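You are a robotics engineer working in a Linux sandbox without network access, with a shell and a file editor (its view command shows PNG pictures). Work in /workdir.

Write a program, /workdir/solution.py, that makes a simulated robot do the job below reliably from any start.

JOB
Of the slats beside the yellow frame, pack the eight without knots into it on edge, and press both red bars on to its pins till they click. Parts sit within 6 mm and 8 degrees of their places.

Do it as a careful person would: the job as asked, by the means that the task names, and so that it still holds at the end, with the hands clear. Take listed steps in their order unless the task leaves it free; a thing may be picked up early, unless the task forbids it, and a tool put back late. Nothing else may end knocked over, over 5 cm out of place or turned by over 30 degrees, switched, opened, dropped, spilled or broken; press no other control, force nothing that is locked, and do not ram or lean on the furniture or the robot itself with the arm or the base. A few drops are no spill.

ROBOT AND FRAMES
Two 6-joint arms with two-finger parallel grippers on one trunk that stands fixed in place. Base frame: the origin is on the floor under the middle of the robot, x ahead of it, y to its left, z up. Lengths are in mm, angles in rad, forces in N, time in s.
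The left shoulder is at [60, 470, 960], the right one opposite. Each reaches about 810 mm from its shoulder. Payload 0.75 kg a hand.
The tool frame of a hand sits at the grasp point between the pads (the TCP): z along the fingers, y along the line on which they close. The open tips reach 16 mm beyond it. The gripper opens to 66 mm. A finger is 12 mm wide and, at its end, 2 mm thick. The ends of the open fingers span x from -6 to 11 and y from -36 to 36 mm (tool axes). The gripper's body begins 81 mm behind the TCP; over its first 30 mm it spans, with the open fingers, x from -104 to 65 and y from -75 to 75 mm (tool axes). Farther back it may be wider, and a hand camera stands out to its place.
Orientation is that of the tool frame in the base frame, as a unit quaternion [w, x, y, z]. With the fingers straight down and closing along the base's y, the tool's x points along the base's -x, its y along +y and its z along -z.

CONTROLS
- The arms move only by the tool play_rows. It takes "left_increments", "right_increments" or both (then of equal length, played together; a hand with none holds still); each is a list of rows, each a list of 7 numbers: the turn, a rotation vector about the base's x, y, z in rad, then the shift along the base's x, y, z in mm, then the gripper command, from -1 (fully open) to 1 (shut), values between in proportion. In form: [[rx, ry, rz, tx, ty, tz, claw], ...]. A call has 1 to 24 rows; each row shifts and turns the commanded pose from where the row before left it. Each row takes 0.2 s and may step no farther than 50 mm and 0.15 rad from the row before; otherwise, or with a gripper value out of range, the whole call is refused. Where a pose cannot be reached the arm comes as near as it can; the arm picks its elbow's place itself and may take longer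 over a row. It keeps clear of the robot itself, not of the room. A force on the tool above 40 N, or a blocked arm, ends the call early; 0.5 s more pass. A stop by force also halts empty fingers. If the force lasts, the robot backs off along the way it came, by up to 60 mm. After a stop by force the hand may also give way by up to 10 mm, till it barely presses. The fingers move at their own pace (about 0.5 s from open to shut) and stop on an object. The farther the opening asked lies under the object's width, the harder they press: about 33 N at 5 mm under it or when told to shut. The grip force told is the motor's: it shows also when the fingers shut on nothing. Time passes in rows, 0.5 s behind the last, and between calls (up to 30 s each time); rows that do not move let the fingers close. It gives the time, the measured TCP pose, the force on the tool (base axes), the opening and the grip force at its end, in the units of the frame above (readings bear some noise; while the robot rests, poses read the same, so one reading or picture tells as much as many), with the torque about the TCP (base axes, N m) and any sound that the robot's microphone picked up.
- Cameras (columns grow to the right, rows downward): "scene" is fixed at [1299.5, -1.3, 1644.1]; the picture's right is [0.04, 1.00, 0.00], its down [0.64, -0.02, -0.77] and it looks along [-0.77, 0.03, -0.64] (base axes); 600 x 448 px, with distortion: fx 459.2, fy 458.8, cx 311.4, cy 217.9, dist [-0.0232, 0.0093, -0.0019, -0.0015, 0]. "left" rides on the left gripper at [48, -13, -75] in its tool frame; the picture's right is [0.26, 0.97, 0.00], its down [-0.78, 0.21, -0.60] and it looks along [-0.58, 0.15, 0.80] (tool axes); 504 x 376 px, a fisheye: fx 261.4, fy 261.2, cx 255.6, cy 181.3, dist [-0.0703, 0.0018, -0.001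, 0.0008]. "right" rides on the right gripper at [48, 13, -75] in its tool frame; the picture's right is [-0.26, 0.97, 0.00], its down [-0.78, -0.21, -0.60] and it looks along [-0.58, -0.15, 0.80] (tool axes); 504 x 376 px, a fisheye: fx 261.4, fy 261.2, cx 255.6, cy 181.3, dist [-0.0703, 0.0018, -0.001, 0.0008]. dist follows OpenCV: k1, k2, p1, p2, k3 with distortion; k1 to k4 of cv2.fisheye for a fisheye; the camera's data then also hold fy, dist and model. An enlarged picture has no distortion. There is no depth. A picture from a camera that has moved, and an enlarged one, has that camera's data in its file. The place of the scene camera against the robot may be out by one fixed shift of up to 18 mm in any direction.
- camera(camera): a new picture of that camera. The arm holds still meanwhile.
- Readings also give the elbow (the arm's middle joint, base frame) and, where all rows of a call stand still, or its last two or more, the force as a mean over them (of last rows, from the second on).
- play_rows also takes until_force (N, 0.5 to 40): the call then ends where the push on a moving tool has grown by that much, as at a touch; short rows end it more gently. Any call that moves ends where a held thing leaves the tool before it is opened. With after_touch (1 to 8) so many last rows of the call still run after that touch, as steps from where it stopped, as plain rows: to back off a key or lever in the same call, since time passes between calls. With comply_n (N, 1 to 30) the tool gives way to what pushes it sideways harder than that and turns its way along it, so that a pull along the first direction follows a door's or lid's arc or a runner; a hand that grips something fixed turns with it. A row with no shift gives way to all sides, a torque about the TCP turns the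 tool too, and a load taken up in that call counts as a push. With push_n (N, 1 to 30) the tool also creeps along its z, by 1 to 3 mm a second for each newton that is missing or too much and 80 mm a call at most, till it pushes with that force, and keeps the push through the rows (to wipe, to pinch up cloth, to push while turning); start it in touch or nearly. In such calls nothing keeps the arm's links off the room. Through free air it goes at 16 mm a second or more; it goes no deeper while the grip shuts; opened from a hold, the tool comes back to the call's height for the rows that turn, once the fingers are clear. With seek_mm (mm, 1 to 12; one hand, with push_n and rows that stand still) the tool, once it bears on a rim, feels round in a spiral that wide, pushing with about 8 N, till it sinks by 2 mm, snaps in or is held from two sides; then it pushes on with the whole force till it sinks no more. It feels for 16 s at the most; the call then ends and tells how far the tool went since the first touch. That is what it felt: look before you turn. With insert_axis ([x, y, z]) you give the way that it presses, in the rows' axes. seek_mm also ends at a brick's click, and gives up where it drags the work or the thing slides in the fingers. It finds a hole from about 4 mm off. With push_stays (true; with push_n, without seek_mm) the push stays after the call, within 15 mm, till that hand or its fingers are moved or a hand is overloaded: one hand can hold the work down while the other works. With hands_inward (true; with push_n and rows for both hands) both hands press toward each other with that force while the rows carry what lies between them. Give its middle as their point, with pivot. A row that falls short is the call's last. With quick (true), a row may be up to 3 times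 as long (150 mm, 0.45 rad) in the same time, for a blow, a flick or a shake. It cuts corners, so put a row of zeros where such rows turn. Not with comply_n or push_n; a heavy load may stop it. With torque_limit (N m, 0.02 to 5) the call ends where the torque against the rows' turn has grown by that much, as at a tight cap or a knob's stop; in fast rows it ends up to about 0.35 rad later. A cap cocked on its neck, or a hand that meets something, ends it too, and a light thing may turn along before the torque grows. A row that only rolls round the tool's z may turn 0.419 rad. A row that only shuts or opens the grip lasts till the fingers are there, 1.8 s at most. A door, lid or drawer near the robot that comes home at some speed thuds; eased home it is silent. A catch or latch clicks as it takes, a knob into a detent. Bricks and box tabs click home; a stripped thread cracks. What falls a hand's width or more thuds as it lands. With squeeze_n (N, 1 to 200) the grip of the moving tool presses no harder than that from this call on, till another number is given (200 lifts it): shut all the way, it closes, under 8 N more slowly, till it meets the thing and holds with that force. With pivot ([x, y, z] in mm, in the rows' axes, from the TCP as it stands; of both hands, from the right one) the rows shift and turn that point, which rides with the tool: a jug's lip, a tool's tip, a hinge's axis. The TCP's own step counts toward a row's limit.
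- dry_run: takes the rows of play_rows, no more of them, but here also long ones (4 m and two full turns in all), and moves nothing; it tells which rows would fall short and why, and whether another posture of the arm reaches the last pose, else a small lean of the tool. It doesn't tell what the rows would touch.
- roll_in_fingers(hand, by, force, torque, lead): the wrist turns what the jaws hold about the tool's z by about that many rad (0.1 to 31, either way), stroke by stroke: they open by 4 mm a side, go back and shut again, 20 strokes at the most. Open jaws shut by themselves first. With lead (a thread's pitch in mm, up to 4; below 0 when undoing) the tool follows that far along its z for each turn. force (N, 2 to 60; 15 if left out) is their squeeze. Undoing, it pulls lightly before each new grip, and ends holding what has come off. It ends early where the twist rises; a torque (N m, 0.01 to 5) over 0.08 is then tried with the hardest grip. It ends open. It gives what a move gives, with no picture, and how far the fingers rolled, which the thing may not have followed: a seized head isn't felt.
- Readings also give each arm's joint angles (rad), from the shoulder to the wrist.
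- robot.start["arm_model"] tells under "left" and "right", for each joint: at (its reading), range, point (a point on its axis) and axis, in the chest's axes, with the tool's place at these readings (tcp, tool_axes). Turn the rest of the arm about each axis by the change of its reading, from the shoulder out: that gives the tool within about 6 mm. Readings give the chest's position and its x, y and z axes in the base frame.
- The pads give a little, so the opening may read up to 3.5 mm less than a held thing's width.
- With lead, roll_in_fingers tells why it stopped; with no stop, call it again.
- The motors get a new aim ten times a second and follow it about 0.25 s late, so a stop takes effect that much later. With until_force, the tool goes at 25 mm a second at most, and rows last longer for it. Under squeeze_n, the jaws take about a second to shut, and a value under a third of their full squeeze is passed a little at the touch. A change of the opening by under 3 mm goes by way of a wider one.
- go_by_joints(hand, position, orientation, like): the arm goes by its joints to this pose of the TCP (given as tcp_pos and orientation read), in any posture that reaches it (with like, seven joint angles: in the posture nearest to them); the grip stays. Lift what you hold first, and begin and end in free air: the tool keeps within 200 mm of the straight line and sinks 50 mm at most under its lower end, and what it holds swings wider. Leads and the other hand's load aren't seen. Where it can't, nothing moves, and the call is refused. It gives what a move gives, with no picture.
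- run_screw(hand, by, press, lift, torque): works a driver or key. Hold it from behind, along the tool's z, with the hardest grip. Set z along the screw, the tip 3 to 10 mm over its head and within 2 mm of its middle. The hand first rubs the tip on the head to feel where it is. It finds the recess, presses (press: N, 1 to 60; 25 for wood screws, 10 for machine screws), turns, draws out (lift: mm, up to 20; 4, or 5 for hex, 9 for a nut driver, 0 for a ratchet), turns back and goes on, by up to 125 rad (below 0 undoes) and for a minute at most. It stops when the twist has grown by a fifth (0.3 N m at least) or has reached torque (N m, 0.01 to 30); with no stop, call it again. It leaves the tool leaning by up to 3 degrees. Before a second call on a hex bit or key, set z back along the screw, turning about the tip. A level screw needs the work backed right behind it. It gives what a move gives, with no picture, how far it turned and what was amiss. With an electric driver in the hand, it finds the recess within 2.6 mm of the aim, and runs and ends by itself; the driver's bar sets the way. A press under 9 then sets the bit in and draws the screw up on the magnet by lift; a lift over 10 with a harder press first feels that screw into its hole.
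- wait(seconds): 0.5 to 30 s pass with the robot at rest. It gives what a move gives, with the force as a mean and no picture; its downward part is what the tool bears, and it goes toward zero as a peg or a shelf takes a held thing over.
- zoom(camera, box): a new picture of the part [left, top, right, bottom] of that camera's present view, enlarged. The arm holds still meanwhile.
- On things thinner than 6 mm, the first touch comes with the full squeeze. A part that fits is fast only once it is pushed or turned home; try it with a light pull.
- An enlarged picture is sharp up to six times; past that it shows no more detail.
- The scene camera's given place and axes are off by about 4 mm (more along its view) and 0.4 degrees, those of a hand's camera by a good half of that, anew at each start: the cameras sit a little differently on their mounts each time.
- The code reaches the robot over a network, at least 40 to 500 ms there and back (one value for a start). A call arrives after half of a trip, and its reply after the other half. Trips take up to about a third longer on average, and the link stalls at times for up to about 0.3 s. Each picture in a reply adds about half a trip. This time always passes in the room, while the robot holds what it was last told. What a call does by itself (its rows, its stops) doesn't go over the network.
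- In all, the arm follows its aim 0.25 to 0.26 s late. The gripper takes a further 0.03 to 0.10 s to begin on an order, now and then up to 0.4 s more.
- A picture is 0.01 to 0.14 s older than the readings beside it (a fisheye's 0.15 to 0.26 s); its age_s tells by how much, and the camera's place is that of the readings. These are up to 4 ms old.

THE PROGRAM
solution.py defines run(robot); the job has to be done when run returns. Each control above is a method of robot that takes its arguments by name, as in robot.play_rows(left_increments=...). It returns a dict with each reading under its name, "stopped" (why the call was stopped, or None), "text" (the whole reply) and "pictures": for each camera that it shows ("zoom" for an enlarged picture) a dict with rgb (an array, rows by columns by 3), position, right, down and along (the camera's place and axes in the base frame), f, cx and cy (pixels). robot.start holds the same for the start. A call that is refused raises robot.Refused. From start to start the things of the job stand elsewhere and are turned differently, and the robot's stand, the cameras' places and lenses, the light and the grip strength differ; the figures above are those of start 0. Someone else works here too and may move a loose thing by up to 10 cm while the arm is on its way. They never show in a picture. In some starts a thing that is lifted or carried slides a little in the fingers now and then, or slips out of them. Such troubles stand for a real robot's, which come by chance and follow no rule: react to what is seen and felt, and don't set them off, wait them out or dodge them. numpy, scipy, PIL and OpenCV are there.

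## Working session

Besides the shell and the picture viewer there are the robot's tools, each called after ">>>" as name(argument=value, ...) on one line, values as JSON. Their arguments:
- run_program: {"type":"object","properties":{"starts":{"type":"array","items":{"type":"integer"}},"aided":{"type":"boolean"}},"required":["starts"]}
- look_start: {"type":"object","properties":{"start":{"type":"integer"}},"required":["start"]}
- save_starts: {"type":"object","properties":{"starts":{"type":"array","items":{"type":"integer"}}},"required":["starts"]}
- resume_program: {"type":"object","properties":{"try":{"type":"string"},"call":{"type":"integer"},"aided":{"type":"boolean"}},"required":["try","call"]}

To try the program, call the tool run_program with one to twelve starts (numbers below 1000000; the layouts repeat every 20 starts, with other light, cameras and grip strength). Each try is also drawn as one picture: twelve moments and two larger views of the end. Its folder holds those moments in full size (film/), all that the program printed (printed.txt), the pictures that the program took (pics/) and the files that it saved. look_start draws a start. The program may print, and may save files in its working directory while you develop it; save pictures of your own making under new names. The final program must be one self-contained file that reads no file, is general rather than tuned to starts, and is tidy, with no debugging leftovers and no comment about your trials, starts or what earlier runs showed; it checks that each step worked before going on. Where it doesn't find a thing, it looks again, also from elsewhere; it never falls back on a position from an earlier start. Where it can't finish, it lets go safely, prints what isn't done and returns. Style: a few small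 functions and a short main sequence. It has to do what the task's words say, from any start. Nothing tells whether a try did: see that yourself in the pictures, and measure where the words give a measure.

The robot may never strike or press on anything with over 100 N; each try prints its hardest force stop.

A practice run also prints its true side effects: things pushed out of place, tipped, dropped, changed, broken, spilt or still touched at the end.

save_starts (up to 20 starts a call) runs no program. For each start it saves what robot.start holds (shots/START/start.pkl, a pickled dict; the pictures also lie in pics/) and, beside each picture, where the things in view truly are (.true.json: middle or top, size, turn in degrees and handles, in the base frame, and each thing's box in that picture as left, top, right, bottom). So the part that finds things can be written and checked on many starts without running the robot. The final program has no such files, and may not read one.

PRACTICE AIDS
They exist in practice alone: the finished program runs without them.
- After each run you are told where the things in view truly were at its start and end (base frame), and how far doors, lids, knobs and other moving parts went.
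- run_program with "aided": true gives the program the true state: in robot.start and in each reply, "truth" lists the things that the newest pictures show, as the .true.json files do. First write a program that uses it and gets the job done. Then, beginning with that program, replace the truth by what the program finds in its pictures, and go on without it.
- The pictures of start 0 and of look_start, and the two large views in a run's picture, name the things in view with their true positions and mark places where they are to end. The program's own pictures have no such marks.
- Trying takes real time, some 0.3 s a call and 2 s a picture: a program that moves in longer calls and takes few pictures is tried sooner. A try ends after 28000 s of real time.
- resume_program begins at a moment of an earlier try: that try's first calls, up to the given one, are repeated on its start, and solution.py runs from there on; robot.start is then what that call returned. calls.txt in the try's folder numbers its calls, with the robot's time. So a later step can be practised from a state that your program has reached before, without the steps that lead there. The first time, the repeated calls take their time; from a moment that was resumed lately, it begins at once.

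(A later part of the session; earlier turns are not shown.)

```bash
cd /workdir && cat src/40_arm.py src/50_bench.py
```

```text
# ---------------------------------------------------------------- an arm

DOWN = np.diag([-1.0, 1, -1])
LIMITS = np.array([[-2.9, -1.75, 0.48, -2.4, 0.2, -3.02], [2.9, 1.2, 2.9, 2.4, 2.17, 3.02]])
SLACK = np.array([0.0015, 0.004, 0.005, 0.005, 0.006, 0.005])
HAND_CORNERS = hand_shape(66).corners


class Arm:
    """An arm with six joints. It knows how far its joints trail their aims and how wrong their readings are.

    Its errors are six offsets of the joints, six of the shoulder's pose and six of the camera's pose on the hand.
    """

    def __init__(self, robot, hand):
        self.robot, self.hand, self.side = robot, hand, 1 if hand == "left" else -1
        model = robot.start["arm_model"][hand]
        shoulder, elbow, wrist = np.array(model["point"])[[1, 3, 5]]
        self.shoulder = pose(shoulder + robot.start["chest position"])
        self.links = norm([elbow - shoulder, wrist - elbow, model["tcp"] - wrist], axis=1)
        self.bend = np.arccos((elbow - shoulder)[2] / self.links[0]) * np.sign((elbow - shoulder)[0]) - model["at"][1]
        self.clicked = False
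        self.read(robot.start)
        self.mount = inv(self.shoulder @ self.forward(self.q)) @ View(robot.start["pictures"][hand]).pose
        self.errors = np.zeros(18)
        self.doubt = block_diag(spread(0.025, 0.025), spread(0.007, 12), spread(0.005, 2.5))
        self.lags = np.array([[3.5, 19, 14.6, 4, 3.9, 2.7], [-3.5, 3.2, 0.4, -3, -2.9, -6.3]]) / 1000
        self.aim, self.rising, self.opening, self.load = None, np.zeros(6, bool), 66, None

    def forward(self, q):
        """The tool's pose in the shoulder's frame."""
        waist, forearm = rz(-self.side * q[0]), ry(q[1] + q[2])
        axes = waist @ forearm @ rz(-self.side * q[3]) @ ry(q[4]) @ rz(-self.side * q[5])
        wrist = waist @ (self.links[0] * ry(q[1] + self.bend)[:, 2] + self.links[1] * forearm[:, 2])
        return pose(wrist + self.links[2] * axes[:, 2], axes)

    def inverse(self, T):
        """The joints for poses in the shoulder's frame; out of reach, the arm is all but stretched toward them."""
        upper, lower, tool = self.links
        x, y, z = np.moveaxis(T[..., :3, 3] - tool * T[..., :3, 2], -1, 0)
        elbow = np.arccos(np.clip((x * x + y * y + z * z - upper ** 2 - lower ** 2) / (2 * upper * lower), -1, 0.97))
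        waist = np.arctan2(y, x)
        lift = np.arctan2(np.hypot(x, y), z) - np.arctan2(lower * np.sin(elbow), upper + lower * np.cos(elbow))
        forearm = Rotation.from_euler("ZY", np.stack([waist, lift + elbow], -1).reshape(-1, 2)).as_matrix()
        wrist = forearm.reshape(*x.shape, 3, 3).swapaxes(-1, -2) @ T[..., :3, :3]
        twist, roll = np.arctan2(wrist[..., 1, 2], wrist[..., 0, 2]), np.arctan2(wrist[..., 2, 1], -wrist[..., 2, 0])
        return np.stack([-self.side * waist, lift - self.bend, elbow + self.bend, -self.side * twist,
                         np.arccos(np.clip(wrist[..., 2, 2], -1, 1)), -self.side * roll], -1)

    def read(self, reply):
        """Takes in a reply and gives its reason for a stop. The tool's position refines the coarse joint angles."""
        q = np.delete(reply[self.hand + "_joint angles"], 2)
        tip = self.forward(q)[:3, 3]
        levers = np.array([self.forward(q + step)[:3, 3] - tip for step in 1e-4 * np.eye(6)]).T / 1e-4
        self.q = q + np.linalg.pinv(levers) @ (reply[self.hand + "_tcp_pos"] - self.shoulder[:3, 3] - tip)
        self.width = reply[self.hand + "_grip_width"]
        self.clicked |= any(line.startswith("heard") and ("snap" in line or "click" in line)
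                            for line in reply.get("text", "").splitlines())
        return reply.get("stopped")

    def place(self, trial={}):
        """Where the tool truly is."""
        errors = self.errors + trial.get(self, 0)
        return nudged(self.shoulder, errors[6:12]) @ self.forward(self.q + errors[:6])

    def camera(self, trial={}):
        return self.place(trial) @ nudged(self.mount, (self.errors + trial.get(self, 0))[12:])

    def correct(self, step):
        self.errors = self.errors + step

    def drift(self):
        return block_diag(spread(0.002, 0.003), spread(0, 0.7), spread(0, 0))

    def joints_for(self, T):
        return self.inverse(inv(nudged(self.shoulder, self.errors[6:12])) @ np.asarray(T)) - self.errors[:6]

    def strain(self, T):
        """How awkward poses are for the arm: about 0 when they are easy, 1 at a limit, and far more beyond it."""
        q = self.joints_for(T)
        margin = np.minimum(q - LIMITS[0], LIMITS[1] - q)
        return (np.exp(-np.maximum(margin, 0) / [0.2, 0.2, 0.2, 0.2, 0.2, 0.05]) + 100 * (margin < 0)).sum(-1)

    def play(self, rows, **options):
        """Plays rows of turn and shift, and gives the reason why they were stopped, if they were."""
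        for first in range(0, len(rows), 24):
            some = [[*map(float, row), 1 - self.opening / 33] for row in rows[first:first + 24]]
            stopped = self.read(self.robot.play_rows(**{self.hand + "_increments": some}, **options))
            if stopped:
                self.aim = None
                return stopped

    def check(self, stopped):
        if self.load and (self.width < 6 or "left the tool" in (stopped or "")):
            self.load = None
            raise Trouble(f"a part slipped out of the {self.hand} hand")
        if stopped:
            raise Trouble(f"the {self.hand} arm was stopped: {stopped}")

    def take_aim(self):
        """Sends the arm to where it is, so that its commanded pose is known."""
        q, T = self.q, self.shoulder @ self.forward(self.q)
        turn = np.roll(Rotation.from_matrix(T[:3, :3]).as_quat(), 1)
        self.check(self.read(self.robot.go_by_joints(hand=self.hand, position=T[:3, 3].tolist(),
                                                     orientation=turn.tolist(), like=np.insert(q, 2, 0).tolist())))
        self.aim = q

    def follow(self, path):
        """Goes through these joint angles, aiming beyond them by what each joint trails."""
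        if self.aim is None:
            self.take_aim()
        rows, at = [], self.q
        for q in path:
            moves = np.abs(q - at) > 0.0005
            self.rising, at = np.where(moves, q > at, self.rising), np.where(moves, q, at)
            lag = np.where(self.rising, self.lags[1], self.lags[0])
            lag[1] += np.sin(q[1] + self.bend) * (0.0047 if self.rising[1] else 0.0247)
            aim = np.where(moves, q - lag, self.aim)
            step = step_between(self.forward(self.aim), self.forward(aim))
            parts = int(max(norm(step[:3]) / 0.145, norm(step[3:]) / 48)) + 1
            rows += [step / parts] * parts
            self.aim = aim
        self.check(self.play(rows + [np.zeros(6)]))

    def line(self, A, B, pace):
        """The joints along the straight way from pose A to pose B, at about pace mm a row."""
        step = step_between(A, B)
        return self.joints_for([nudged(A, share * step) for share in eased(norm(step * [200, 200, 200, 1, 1, 1]) / pace)])

    def move(self, T, pace=8):
        if self.strain(T) > 100:
            raise Trouble(f"the {self.hand} arm does not reach")
        self.follow(self.line(self.place(), T, pace))

    def learn(self, goal, start):
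        """Adjusts the lags of the joints that have made a longer move through free air."""
        far = np.abs(goal - start) > 0.015
        self.lags[self.rising.astype(int), range(6)] += 0.3 * far * np.clip(self.q - goal, -0.006, 0.006)

    def settle(self, T, slack=1.0, pace=8):
        """Moves to a pose, and corrects the joints that have stuck short of it."""
        start, goal, beyond = self.q, self.joints_for(T), 0
        self.move(T, pace)
        self.learn(goal, start)
        for _ in range(4):
            miss = goal - self.q
            wrong = np.abs(miss) > slack * SLACK
            if not wrong.any():
                break
            beyond = wrong * ((miss > 0) == self.rising) * (beyond + 0.7 * miss)
            self.follow([np.where(wrong, goal + beyond, self.q)])

    def raised(self, T, level):
        """T, lifted if need be so that neither the hand nor its load is below this level."""
        corners = [HAND_CORNERS] + ([apply(self.load.pose, self.load.solid.corners)] if self.load else [])
        return shifted(T, [0, 0, max(0, level - apply(T, np.vstack(corners))[:, 2].min())])

    def travel(self, T, level):
        """Goes straight up to the level, across without sinking below it, and straight down to T.

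        On the way across, the joints of the wrist turn evenly and the others keep the load on a straight line.
        """
        if self.strain(T) > 100:
            raise Trouble(f"the {self.hand} arm does not reach")
        A, B = self.raised(self.place(), level), self.raised(T, level)
        start, goal = self.joints_for([A, B])
        middle, across = self.load.pose[:3, 3] if self.load else np.zeros(3), []
        for share in eased(max(norm((goal - start)[:3]) / 0.055, norm((goal - start)[3:]) / 0.09)):
            q, spot = start + share * (goal - start), apply(A + share * (B - A), middle)
            for _ in range(12):
                P = nudged(self.shoulder, self.errors[6:12]) @ self.forward(q + self.errors[:6])
                q[:3] += 0.7 * (self.joints_for(self.raised(shifted(P, spot - apply(P, middle)), level)) - q)[:3]
            across.append(q)
        self.follow([*self.line(self.place(), A, 20), *across, *self.line(B, T, 20)])
        self.learn(self.joints_for(T), start)

    def press(self, force, **options):
        """Presses straight down with this force."""
        self.play([np.zeros(6)] * 8, push_n=force, insert_axis=[0, 0, -1], **options)
        self.aim = None

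    def withdraw(self):
        """Lifts a load straight up or draws the empty hand back, wherever it is aimed."""
        way = [0, 0, 1] if self.load else -self.place()[:3, 2]
        self.play([np.r_[0, 0, 0, way] * 8] * 7)
        self.aim = None

    def open(self, opening):
        self.opening, self.load = opening, None
        self.play([np.zeros(6)])

    def shut(self, width):
        self.opening = 0
        self.play([np.zeros(6)] * 2)
        if not width - 5 < self.width < width + 2:
            raise Trouble(f"the {self.hand} hand shut to {self.width:.0f} mm, not {width:.0f}")

    def take(self, part, grip):
        """Shuts the fingers on a part; grip is the tool's pose in the part's frame."""
        self.shut(span(part.solid, grip))
        self.load, self.taken_at, part.holder, part.pose = part, self.place(), self, inv(grip)
        part.doubt = spread([0.01, 0.03, 0.01], [2, 0.5, 2])


def eased(count):
    """Shares from 0 to 1 for a move of about so many rows that starts and ends gently."""
    t = np.linspace(0, 1, int(count) + 2 + (count > 1))[1:]
    return t * t * (3 - 2 * t)


# ---------------------------------------------------------------- what is where

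KNOTTY = 0.2


class Bench:
    """The arms and the parts, all in the frame of the scene camera's data."""

    def __init__(self, robot):
        self.robot, self.arms = robot, [Arm(robot, "left"), Arm(robot, "right")]
        self.scene = View(robot.start["pictures"]["scene"])
        self.table, self.row, self.placer, self.helper = 800, None, None, None
        self.frame, self.pack, self.current, self.surveyed = None, None, None, False
        self.loose, self.packed, self.clipped, self.rejects = [], [], [], []

    @property
    def level(self):
        """The height above which things are carried."""
        return 15 + max([self.table + PIN_TOP] + [part.corners()[:, 2].max() for part in self.loose])

    @property
    def built(self):
        """The frame and what is in and on it."""
        return [part for part in (self.frame, self.pack, *self.clipped) if part]

    def needed(self, solid):
        return 8 - len(self.packed) if solid is SLAT else 2 - len(self.clipped)

    def usable(self, solid):
        """The loose parts of this kind that are to go into the frame."""
        parts = [part for part in self.loose if part.solid is solid and part.knots < KNOTTY]
        return sorted(parts, key=lambda part: part.knots)[:self.needed(solid)]

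    def set_packed(self, slats):
        """Notes which slats stand in the frame; together they are one solid."""
        boxes = [apply(slat.pose, SLAT.boxes[0]) for slat in slats]
        self.packed = slats
        self.pack = Part(Solid(boxes, wood), np.eye(4), spread(0.001, 0.3), self.frame) if slats else None

    def miss(self, part, place):
        """How far a part's corners are at most from this place in the frame, along each of the frame's axes."""
        return np.abs(apply(inv(self.frame.pose), part.corners()) - apply(place, part.solid.corners)).max(0)

    def zoom(self, points):
        uv, size = self.scene.project(points), self.scene.rgb.shape[1::-1]
        box = np.clip([uv.min(0) - 8, uv.max(0) + 8], 0, size).astype(int)
        return View(self.robot.zoom(camera="scene", box=box.ravel().tolist())["pictures"]["zoom"])

    def park(self, arm):
        """Takes a hand aside; one that holds something goes back to where it took it."""
        aside = pose([330, arm.side * 400, self.table + 230], DOWN)
        arm.travel(arm.raised(arm.taken_at, self.level) if arm.load else aside, self.level)

    def find_frame(self):
        """Finds the frame anew, and with it the height of the table."""
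        inside = [(part.solid, part.pose) for part in self.built[1:]]
        rough = find_frame(View(self.robot.camera(camera="scene")["pictures"]["scene"]), self.table, inside)
        view = self.zoom(apply(rough, 1.2 * FRAME.corners))
        doubt = spread([0.005, 0.005, 0.1], [20, 20, 1 if self.frame else 20])
        T, share = locate([view], FRAME, rough, doubt, 14, [(solid, rough @ place) for solid, place in inside])
        if share < 0.45:
            raise Trouble("the frame is not found")
        self.frame = self.frame or Part(FRAME, T, None)
        self.frame.pose, self.frame.doubt, self.table = T, spread(0.003, 1), T[2, 3]

    def knots(self, view, solid, T):
        """How knotty a part is. A slat that was seen to have knots keeps them, though they may be covered now."""
        if solid is not SLAT or T[2, 3] > self.table + 14:
            return 0
        seen = knottiness(view, T, [*shapes(self.built + self.loose), (PINS, self.frame.pose)])
        return max([seen] + [one.knots for one in self.rejects if norm(one.pose[:3, 3] - T[:3, 3]) < 12])

    def take_stock(self, views, strays, flat):
        """Lists the loose parts: the best of these strays, and those of the guesses for flat ones that hold true."""
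        def view_of(T):
            return min(views, key=lambda view: view.off_centre(T[:3, 3]))

        self.loose = []
        for _, part in sorted(strays, key=lambda stray: -stray[0]):
            if not (overlaps(part.solid, part.pose, shapes(self.built + self.loose))
                    or any(look_alike(self.scene, part, other) for other in self.loose)):
                part.knots = self.knots(view_of(part.pose), part.solid, part.pose)
                self.loose.append(part)
        for solid, T in flat:
            known = shapes(self.built + self.loose)
            T, share = locate([view_of(T)], solid, T, spread([0.002, 0.002, 0.05], [5, 5, 1]), 6, known)
            part = Part(solid, T, spread([0.003, 0.003, 0.01], 1))
            part.knots = self.knots(view_of(T), solid, T)
            if share > (0.4 if part.knots > KNOTTY else 0.6):
                if not overlaps(solid, T, [*known, (FOOTPRINT, self.frame.pose)]):
                    self.loose.append(part)

    def search(self, solids, y):
        """Gives (share, part) for what a hand's camera and the scene camera both show near y, however it lies."""
        arm, spot = max(self.arms, key=lambda arm: arm.side * y), np.array([self.row, y, self.table])
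        posts = [pose(spot, rx(-arm.side * tilt)) @ pose([-130, 0, 260], DOWN) for tilt in (0, 0.15, 0.3, 0.45, 0.6)]
        arm.opening = 66
        arm.travel(next((T for T in posts if arm.strain(T) < 1), posts[-1]), self.level + 40)
        views = [self.zoom(spot + list(itertools.product((-170, 200), (-170, 170), (0, 90)))),
                 View(self.robot.camera(camera=arm.hand)["pictures"][arm.hand])]
        views[1].pose, hidden_by = arm.camera(), [*shapes(self.built), (hand_shape(66, True), arm.place())]
        self.park(arm)
        return [stray for solid in solids for stray in find_strays(views, solid, spot, hidden_by)]

    def find_loose(self):
        """Finds the slats and bars. While some are missing, it searches outward from where the last one was."""
        centre = self.frame.pose[:3, 3] * [1, 0, 1]
        views = [self.zoom(centre + [[x, y + dy, 15] for x in (-260, 180) for dy in (-150, 150)])
                 for y in range(-650, 651, 260)]
        flat = [(solid, T) for solid in (SLAT, BAR)
                for _, T in guesses(views, centre + [-300, -800, 0], (280, 800), solid)]
        strays, lost = [], self.current.pose[1, 3] if self.current else 0
        self.take_stock(views, strays, flat)
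        self.row = self.row or np.median([part.pose[0, 3] for part in self.loose] + [centre[0]])
        for y in lost + np.array(sorted(range(-1300, 1301, 130), key=abs)):
            missing = [solid for solid in (SLAT, BAR) if len(self.usable(solid)) < self.needed(solid)]
            if missing and abs(y) < 700:
                strays += self.search(missing, y)
                self.take_stock(views, strays, flat)
        self.rejects = [part for part in self.loose if part.knots > KNOTTY] if not self.current else self.rejects

    def survey(self):
        """Takes the hands aside and finds the parts. The arm on the frame's side is to place them."""
        for arm in sorted(self.arms, key=lambda arm: bool(arm.load)):
            self.park(arm)
        self.find_frame()
        if not self.placer:
            for arm in self.arms:
                self.calibrate(arm)
            self.helper, self.placer = sorted(self.arms, key=lambda arm: arm.side * self.frame.pose[1, 3])
        if not any(arm.load for arm in self.arms):
            self.find_loose()
            self.surveyed = True

    def look(self, arms, parts, reach=16):
        """Corrects the parts' poses and the arms' errors from the arms' cameras and an enlarged scene picture."""
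        eyes = [(View(self.robot.camera(camera=arm.hand)["pictures"][arm.hand]), arm) for arm in arms]
        eyes.append((self.zoom(np.vstack([part.corners() for part in parts])), None))
        unknowns = list(dict.fromkeys([*parts, *arms, *(part.holder for part in parts if part.holder)]))
        cuts = np.cumsum([len(thing.doubt) for thing in unknowns])[:-1]

        def sight(view, arm, part):
            def place(x):
                trial = dict(zip(unknowns, np.split(x, cuts)))
                return inv(arm.camera(trial) if arm else view.pose) @ part.place(trial)
            others = shapes({*self.built, *parts} - {part})
            others += [(hand_shape(round(one.width), one is arm), one.place()) for one in self.arms]
            return view, part.solid, place, [(solid, inv(part.place()) @ T) for solid, T in others]

        sights = [sight(view, arm, part) for part in parts for view, arm in eyes]
        doubt = block_diag(*(thing.doubt + thing.drift() for thing in unknowns))
        for widen in (1, 2.5):
            x, covariance, found = fit(sights, doubt * widen ** 2, reach * widen)
            if all(borne_out(part.solid, found[i * len(eyes):][:len(eyes)], i == 0) for i, part in enumerate(parts)):
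                break
        else:
            raise Trouble("a part is not where it was expected")
        for thing, index in zip(unknowns, np.split(np.arange(len(x)), cuts)):
            thing.correct(x[index])
            thing.doubt = covariance[np.ix_(index, index)]

    def calibrate(self, arm):
        """Looks at the frame with the hand turned in different ways, which shows the arm's errors."""
        way = self.frame.pose[:3, 3] - arm.shoulder[:3, 3]
        heading = rz(np.arctan2(way[1], way[0]))
        for back, lean, roll, reach in (170, 0.1, 0, 50), (130, 0.5, 1.3, 25), (60, 0.6, 2.5, 25):
            axes = heading @ ry(-lean) @ rz(-arm.side * roll) @ DOWN
            spots = [pose(self.frame.pose[:3, 3] + heading @ [-back - more, 0, 125], axes) for more in range(0, 300, 20)]
            arm.travel(next((T for T in spots if arm.strain(T) < 1), spots[-1]), self.level)
            self.look([arm], [self.frame], reach)
        self.park(arm)
```

```bash
cd /workdir && cat src/60_plan.py src/70_steps.py
```

```text
# ---------------------------------------------------------------- choosing grips and poses

FACE, EDGE, HALF_TURN = rx(np.pi), rx(np.pi / 2), pose(axes=rz(np.pi))
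LEANS = np.radians(np.arange(0, 46, 5))


def back(distance):
    return pose([0, 0, -distance])


def grip(solid, side, along, depth, lean, roll=0):
    """The tool's pose in a part's frame: the tips go depth deep from this side, and the hand leans toward -x."""
    tip = [along, 0, depth - np.abs(side[:, 2]) @ solid.size / 2 - 6 * np.sin(lean)]
    return pose(axes=side) @ pose(tip, ry(lean) @ rz(roll)) @ back(16)


def middle_grips(solid):
    """(cost, grip) for the grips with which a part goes into its place."""
    side, depth = (EDGE, 20) if solid is SLAT else (FACE, 13.5)
    return [(0.6 * lean, grip(solid, side, 8 * np.sin(lean), depth, lean)) for lean in LEANS]


def second_grip(solid, first, grips):
    """The cost and the best of these grips for a second hand, which has to keep clear of the first."""
    hand, options = hand_shape(solid.size[1] + 12), []
    for cost, G in grips:
        room = clearance(hand, first, hand_shape(span(solid, G) + 20), G)
        options.append((cost + (4 / room if room > 10 else 110 - room), G))
    return min(options, key=lambda option: option[0])


def end_grips(solid, then):
    """(cost, grip) for grips across the width near an end, with the cost of one of the grips that then follow."""
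    options = []
    for share, lean, roll in itertools.product((0.5, 0.66, 0.8), LEANS[::3], (0, np.pi)):
        G = grip(solid, FACE, -share * solid.size[0] / 2, 13.5, lean, roll)
        if not (roll and lean > 0.3):
            options.append((0.4 * lean + 0.3 * share + 0.1 * roll + second_grip(solid, HALF_TURN @ G, then)[0], G))
    return options


def span(solid, G):
    """How wide a part is between the fingers."""
    return np.abs(G[:3, 1]) @ solid.size


def rate(arm, places, grips):
    """The least cost of holding a part at each of these places, also lifted off them, and the index of that grip."""
    tools = np.asarray(places)[..., None, :, :] @ [G for _, G in grips]
    costs = [cost for cost, _ in grips] + arm.strain(tools) + 0.5 * arm.strain(shifted(tools, [0, 0, 85]))
    return costs.min(-1), costs.argmin(-1)


def crowding(bench, opening, T, parts=()):
    """The cost of how near a hand at this pose comes to the frame and to these parts."""
    around = [(FRAME, bench.frame.pose), (PINS, bench.frame.pose), *((part.solid, part.place()) for part in parts)]
    room = min([8] + [clearance(hand_shape(opening), T, *one) for one in around if norm(one[1][:3, 3] - T[:3, 3]) < 300])
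    return 0.2 * (8 - room) + 2 * max(0, 1 - room)


def plan_pick(bench, arm, part, grips):
    """The cost of the best way to pick a part up; the part's pose, turned end for end if need be; and the grip."""
    others, options = [one for one in bench.loose if one is not part], []
    for T, (cost, G) in itertools.product((part.pose, part.pose @ HALF_TURN), grips):
        cost = rate(arm, T, [(cost, G)])[0]
        options.append((cost + (cost < 100 and crowding(bench, part.solid.size[1] + 9, T @ G, others)), T, G))
    return min(options, key=lambda option: option[0])


def plan_meeting(bench, giver, taker, G, goal):
    """The cost and the pose of the giver's load that suit both arms best, low over the table and beside the frame."""
    part, area = giver.load, np.array([[bench.row + 10, -230], [bench.row + 60, 230]])
    grips = {giver: inv(part.pose), taker: G}
    corners = np.vstack([part.solid.corners, *(apply(T, HAND_CORNERS[::2]) for T in grips.values())])
    random = np.random.default_rng(0)
    turns, spots = Rotation.random(6000, random), random.uniform(*area, (6000, 2))
    for width in (0.2, 0.1, 0.04, 0):
        axes = turns.as_matrix()
        height = -(axes[:, 2] @ corners.T).min(1)
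        places = pose(np.c_[spots, bench.level + height], axes)
        across = bench.placer.side * (inv(bench.frame.pose) @ places)[:, 1] @ np.c_[part.solid.corners, np.ones(8)].T
        costs = 0.015 * height + 0.006 * np.maximum(across.max(1) + 170, 0)
        costs += sum(arm.strain(places @ T) + 0.3 * arm.strain(places @ T @ back(70)) for arm, T in grips.items())
        for arm, T in [(giver, part.place()), (taker, goal)][:1 + (taker is bench.placer)]:
            costs += 0.3 * norm(arm.joints_for(places @ grips[arm]) - arm.joints_for(T @ grips[arm]), axis=1)
        best = np.repeat(np.argsort(costs)[:20], 75)
        turns = Rotation.from_rotvec(random.normal(0, width, (len(best), 3))) * turns[best]
        spots = np.clip(spots[best] + random.normal(0, 150 * width, (len(best), 2)), *area)
    return costs.min(), places[costs.argmin()]


def slot(side, face, height=0, tilt=0):
    """A slat's pose in the frame, standing against a face at this y, with its top tilted to the given side."""
    axes = rx(np.pi / 2 - side * tilt)
    return pose([0, face, BED + height] + axes @ [0, 25, -side * 7.5], axes)


def pushers(side):
    """(cost, tool pose) for shut fingers that push with their tips, at the origin, away from the given side."""
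    return [(0.3 * abs(lean), pose([30 * np.sin(lean), 0, 0], rx(-0.4 * side) @ ry(-lean) @ DOWN) @ back(16))
            for lean in LEANS - 0.35]


def seat(side, x, height=0):
    """A bar's pose in the frame, with its -x end to the given side."""
    return pose([x, 0, POST_TOP + 8 + height], rz(-side * np.pi / 2))


def plan_frame(bench, arm):
    """Where the frame should stand so that the arm reaches all places in it; as near as may be to where it is."""
    steps = np.array(list(itertools.product(np.arange(-0.2, 0.21, 0.1), range(0, -81, -20), range(0, 141, 20))))
    places = pose(bench.frame.pose[:3, 3] + steps[:, [1, 2, 2]] * [1, arm.side, 0],
                  [rz(turn) @ bench.frame.pose[:3, :3] for turn in steps[:, 0]])
    costs = 0.004 * norm(steps * [150, 1, 1], axis=1) + 0.7 * (np.abs(steps).max(1) > 1e-6)
    costs += rate(arm, places @ slot(arm.side, -arm.side * GAP / 2), middle_grips(SLAT))[0]
    costs += rate(arm, places @ seat(arm.side, PIN_X), middle_grips(BAR))[0]
    for index in np.argsort(costs):
        T = places[index]
        if np.abs(steps[index]).max() < 1e-6:
            return None
        if T[0, 3] > bench.row - 22 and all(clearance(FRAME, T, part.solid, part.pose) > 15 for part in bench.loose):
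            return T


# ---------------------------------------------------------------- the steps

def pick(bench, arm, part, G):
    """Picks a part up from the table with this grip."""
    arm.opening = span(part.solid, G) + 9
    arm.travel(shifted(part.pose @ G, [0, 0, 70]), bench.level)
    bench.look([arm], [part])
    arm.move(shifted(part.pose @ G, [0, 0, 34]))
    bench.look([arm], [part], 8)
    arm.settle(shifted(part.pose @ G, [0, 0, 18]))
    arm.move(part.pose @ G, 5)
    bench.look([arm], [part], 6)
    arm.take(part, G)
    bench.loose.remove(part)
    arm.move(shifted(arm.place(), [0, 0, 30]))


def hand_over(bench, giver, taker, grips, place):
    """Passes the giver's load, which is on its way to this place in the frame, to the taker."""
    part, plans = giver.load, []
    on_edge = span(part.solid, grips[0][1]) < 20
    for alike in [part.pose @ pose(axes=turn(np.pi)) for turn in ((rz, rx, ry) if on_edge else (rz,))] + [part.pose]:
        part.pose = alike
        cost, G = second_grip(part.solid, inv(alike), grips)
        more, T = plan_meeting(bench, giver, taker, G, bench.frame.pose @ place)
        plans.append((cost + more, T, G, alike))
    _, T, G, part.pose = min(plans, key=lambda plan: plan[0])
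    giver.travel(T @ inv(part.pose), bench.level)
    taker.opening = min(66, span(part.solid, G) + 20)
    taker.travel(part.place() @ G @ back(70), part.corners()[:, 2].max() + 15)
    bench.look([taker, giver], [part])
    taker.settle(part.place() @ G @ back(22), 2)
    bench.look([taker], [part], 8)
    taker.settle(part.place() @ G)
    taker.take(part, G)
    giver.open(min(66, giver.width + 16))
    giver.move(giver.place() @ back(70))
    bench.park(giver)


def fetch(bench, part, place):
    """Brings a part into the placer's hand, gripped so that it reaches this place in the frame."""
    placer, helper = bench.placer, bench.helper
    relay = [(0, grip(part.solid, FACE, -0.27 * part.solid.size[0], 21, 0.6))]

    def last_grips():
        T = bench.frame.pose @ place
        return [(min(rate(placer, T, [(cost, G)])[0], 50 + cost) + crowding(bench, span(part.solid, G) + 6, T @ G), G)
                for cost, G in middle_grips(part.solid)]

    if not part.holder:
        ways = [(helper, end_grips(part.solid, last_grips())),
                (placer, end_grips(part.solid, [(1 + min(cost for cost, _ in last_grips()), relay[0][1])]))]
        ways += [(placer, last_grips())] * (part.solid is BAR)
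        plans = [(*plan_pick(bench, arm, part, grips), arm) for arm, grips in ways]
        _, part.pose, G, arm = min(plans, key=lambda plan: plan[0])
        pick(bench, arm, part, G)
    if part.holder is placer and abs(inv(part.pose)[0, 3]) > 30:
        hand_over(bench, placer, helper, relay, place)
    if part.holder is helper:
        for _ in range(2):
            if not bench.packed or len(bench.packed) < 7 and min(cost for cost, _ in last_grips()) > 5:
                draw_frame_near(bench)
        hand_over(bench, helper, placer, last_grips(), place)


def draw_frame_near(bench):
    """Draws the frame by its nearest post, if the placer would not reach all places in it."""
    arm, frame = bench.placer, bench.frame
    goal = plan_frame(bench, arm)
    if goal is None:
        return
    post = block(19.4, 15.8, 2 * POST_TOP, yellow)
    grips = [(0.6 * lean, pose([-PIN_X, arm.side * 70, 0]) @ grip(post, FACE, 0, 30, lean)) for lean in LEANS]
    G = grips[rate(arm, frame.pose, grips)[1]][1]
    arm.opening = 36
    arm.travel(shifted(frame.pose @ G, [0, 0, 60]), bench.level)
    bench.look([arm], bench.built)
    arm.settle(frame.pose @ G, 2)
    arm.shut(post.size[1])
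    arm.settle(goal @ G, 3, 4)
    arm.take_aim()
    arm.open(36)
    arm.move(shifted(arm.place(), [0, 0, 60]))
    frame.pose, frame.doubt = goal, spread([0.003, 0.003, 0.04], [5, 5, 1])
    bench.look([arm], bench.built, 25)
    bench.park(arm)


def guide(bench, slat, face):
    """Gives the tool's pose that holds the slat at a gap from this face of the pack, at a height and a tilt."""
    side = bench.placer.side
    return lambda gap, height, tilt=0: bench.frame.pose @ slot(side, face + side * gap, height, tilt) @ inv(slat.pose)


def let_go(bench, slat, place):
    """Opens the fingers from a slat that is to stand at this place in the frame, and sees that it does."""
    arm = bench.placer
    arm.open(20)
    slat.holder, slat.pose, slat.doubt = bench.frame, place, spread(0.02, 2)
    arm.move(shifted(arm.place(), [0, 0, 50]), 5)
    arm.open(66)
    bench.look([arm], [slat, *bench.built], 10)
    if bench.miss(slat, place)[2] > 6:
        raise Trouble("a slat does not stand on the frame's bed")


def stand(bench, slat, face):
    """Stands a slat on the frame's bed, with room for a finger between it and the pack."""
    arm, tool = bench.placer, guide(bench, slat, face)
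    gap = min(19, GAP - 19 - 15 * len(bench.packed))
    place = slot(arm.side, face + arm.side * gap)
    fetch(bench, slat, place)
    arm.travel(tool(gap - 5, 76), bench.level)
    bench.look([arm], [slat, *bench.built])
    arm.settle(tool(gap - 5, 60), 2)
    arm.move(tool(gap - 3, 26))
    bench.look([arm], [slat, *bench.built], 6)
    arm.settle(tool(gap - 1, 19))
    arm.settle(tool(gap, 0), 1, 4)
    bench.look([arm], [slat, *bench.built], 6)
    if bench.miss(slat, place)[2] > 7:
        raise Trouble("a slat does not go down into the frame")
    let_go(bench, slat, place)


def close_up(bench, slat, face):
    """Pushes a standing slat, low down, till it is against this face of the pack."""
    arm, side = bench.placer, bench.placer.side

    def tips(gap):
        return bench.frame.pose @ pose([0, face + side * (17 + gap), BED + 16])

    G = pushers(side)[rate(arm, tips(0), pushers(side))[1]][1]
    for beyond in 2.5, 4, 5.5:
        gap = bench.miss(slat, slot(side, face))[1]
        arm.opening = 0
        arm.travel(shifted(tips(gap + 8) @ G, [0, 0, 55]), bench.level)
        arm.settle(tips(gap + 8) @ G, 2)
        arm.move(tips(-beyond) @ G, 3)
        arm.move(tips(8) @ G)
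        arm.move(shifted(tips(8) @ G, [0, 0, 65]))
        slat.pose, slat.doubt = shifted(slot(side, face), [slat.pose[0, 3], 0, 0]), spread(0.02, 2)
        arm.open(66)
        bench.look([arm], [slat, *bench.built], 10)
        if bench.miss(slat, slot(side, face))[1] < 3.5:
            return


def tuck_in(bench, slat, face):
    """Puts the last slat into the gap: tilted, so that one edge goes in first, then upright, and lets it slide home."""
    arm, tool, tilt = bench.placer, guide(bench, slat, face), -0.33
    fetch(bench, slat, slot(arm.side, face, 30, tilt))
    arm.travel(tool(4, 76, tilt), bench.level)
    bench.look([arm], [slat, *bench.built])
    arm.settle(tool(4, 58, tilt))
    bench.look([arm], [slat, *bench.built], 6)
    arm.settle(tool(5, 55, tilt))
    arm.move(tool(5, 44, tilt), 3)
    arm.move(tool(0, 44, tilt), 2)
    arm.move(tool(0.5, 38, tilt / 2), 3)
    bench.look([arm], [slat, *bench.built], 6)
    if bench.miss(slat, slot(arm.side, face, 38, tilt / 2))[2] > 9:
        raise Trouble("the last slat does not go into the gap")
    height = 28 - apply(inv(slat.pose), [[-6, 0, 16], [6, 0, 16]])[:, 1].min()
    arm.move(tool(2, height), 4)
    bench.look([arm], [slat, *bench.built], 6)
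    arm.settle(tool(2, height))
    let_go(bench, slat, slot(arm.side, face + arm.side * 2))


def pack(bench, slat):
    """Adds a slat to the pack, which grows from the far side of the frame toward the placer."""
    side = bench.placer.side
    face = side * (15 * len(bench.packed) - GAP / 2)
    if len(bench.packed) < 7:
        stand(bench, slat, face)
        close_up(bench, slat, face)
    else:
        tuck_in(bench, slat, face)
    slat.pose = pose(slat.pose[:3, 3] * [1, 1, 0] + [0, 0, BED + 25.5], rx(np.pi / 2))
    bench.set_packed([*bench.packed, slat])
    bench.park(bench.placer)


def clip(bench, bar):
    """Sets a bar on the far pins, or else on the near ones, and presses it till it clicks."""
    arm, side = bench.placer, bench.placer.side
    x = -PIN_X if bench.clipped else PIN_X
    fetch(bench, bar, seat(side, x))

    def tool(height):
        return bench.frame.pose @ seat(side, x, height) @ inv(bar.pose)

    arm.travel(tool(34), bench.level)
    bench.look([arm], [bar, *bench.built])
    arm.settle(tool(19))
    bench.look([arm], [bar, *bench.built], 6)
    arm.settle(tool(17), 0.7)
    arm.clicked = False
    arm.move(tool(4), 3)
    for force, options in (10, {}), (12, {"seek_mm": 5}), (20, {}):
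        if not arm.clicked:
            arm.press(force, **options)
    if not arm.clicked:
        raise Trouble("a bar does not click")
    arm.open(40)
    bar.holder, bar.pose, bar.doubt = bench.frame, seat(side, x), spread(0.003, 0.5)
    bench.clipped.append(bar)
    arm.withdraw()
    bench.park(arm)


def next_part(bench, solid):
    """The part that is in a hand, or else the one of this kind that lies nearest to the frame."""
    wanted = [arm.load for arm in bench.arms if arm.load]
    wanted = wanted or [part for part in bench.loose if part.solid is solid and not part.knotty]
    if not wanted:
        raise Trouble(f"no more {'slats without knots' if solid is SLAT else 'bars'} are found")
    return min(wanted, key=lambda part: abs(part.pose[1, 3] - bench.frame.pose[1, 3] - 30 * bench.placer.side))


def clear_hands(bench):
    """Takes the hands out of whatever they were at."""
    for arm in sorted(bench.arms, key=lambda arm: bool(arm.load)):
        if not arm.load:
            arm.open(min(66, max(arm.width + 6, 20)))
        arm.withdraw()


def run(robot):
    bench = Bench(robot)
    for attempt in range(8):
        try:
            if attempt:
                clear_hands(bench)
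            bench.survey()
            for arm in bench.arms:
                if not arm.calibrated:
                    bench.calibrate(arm)
            while len(bench.packed) < 8:
                pack(bench, next_part(bench, SLAT))
            while len(bench.clipped) < 2:
                clip(bench, next_part(bench, BAR))
            return
        except (Trouble, robot.Refused) as trouble:
            print(trouble)
```

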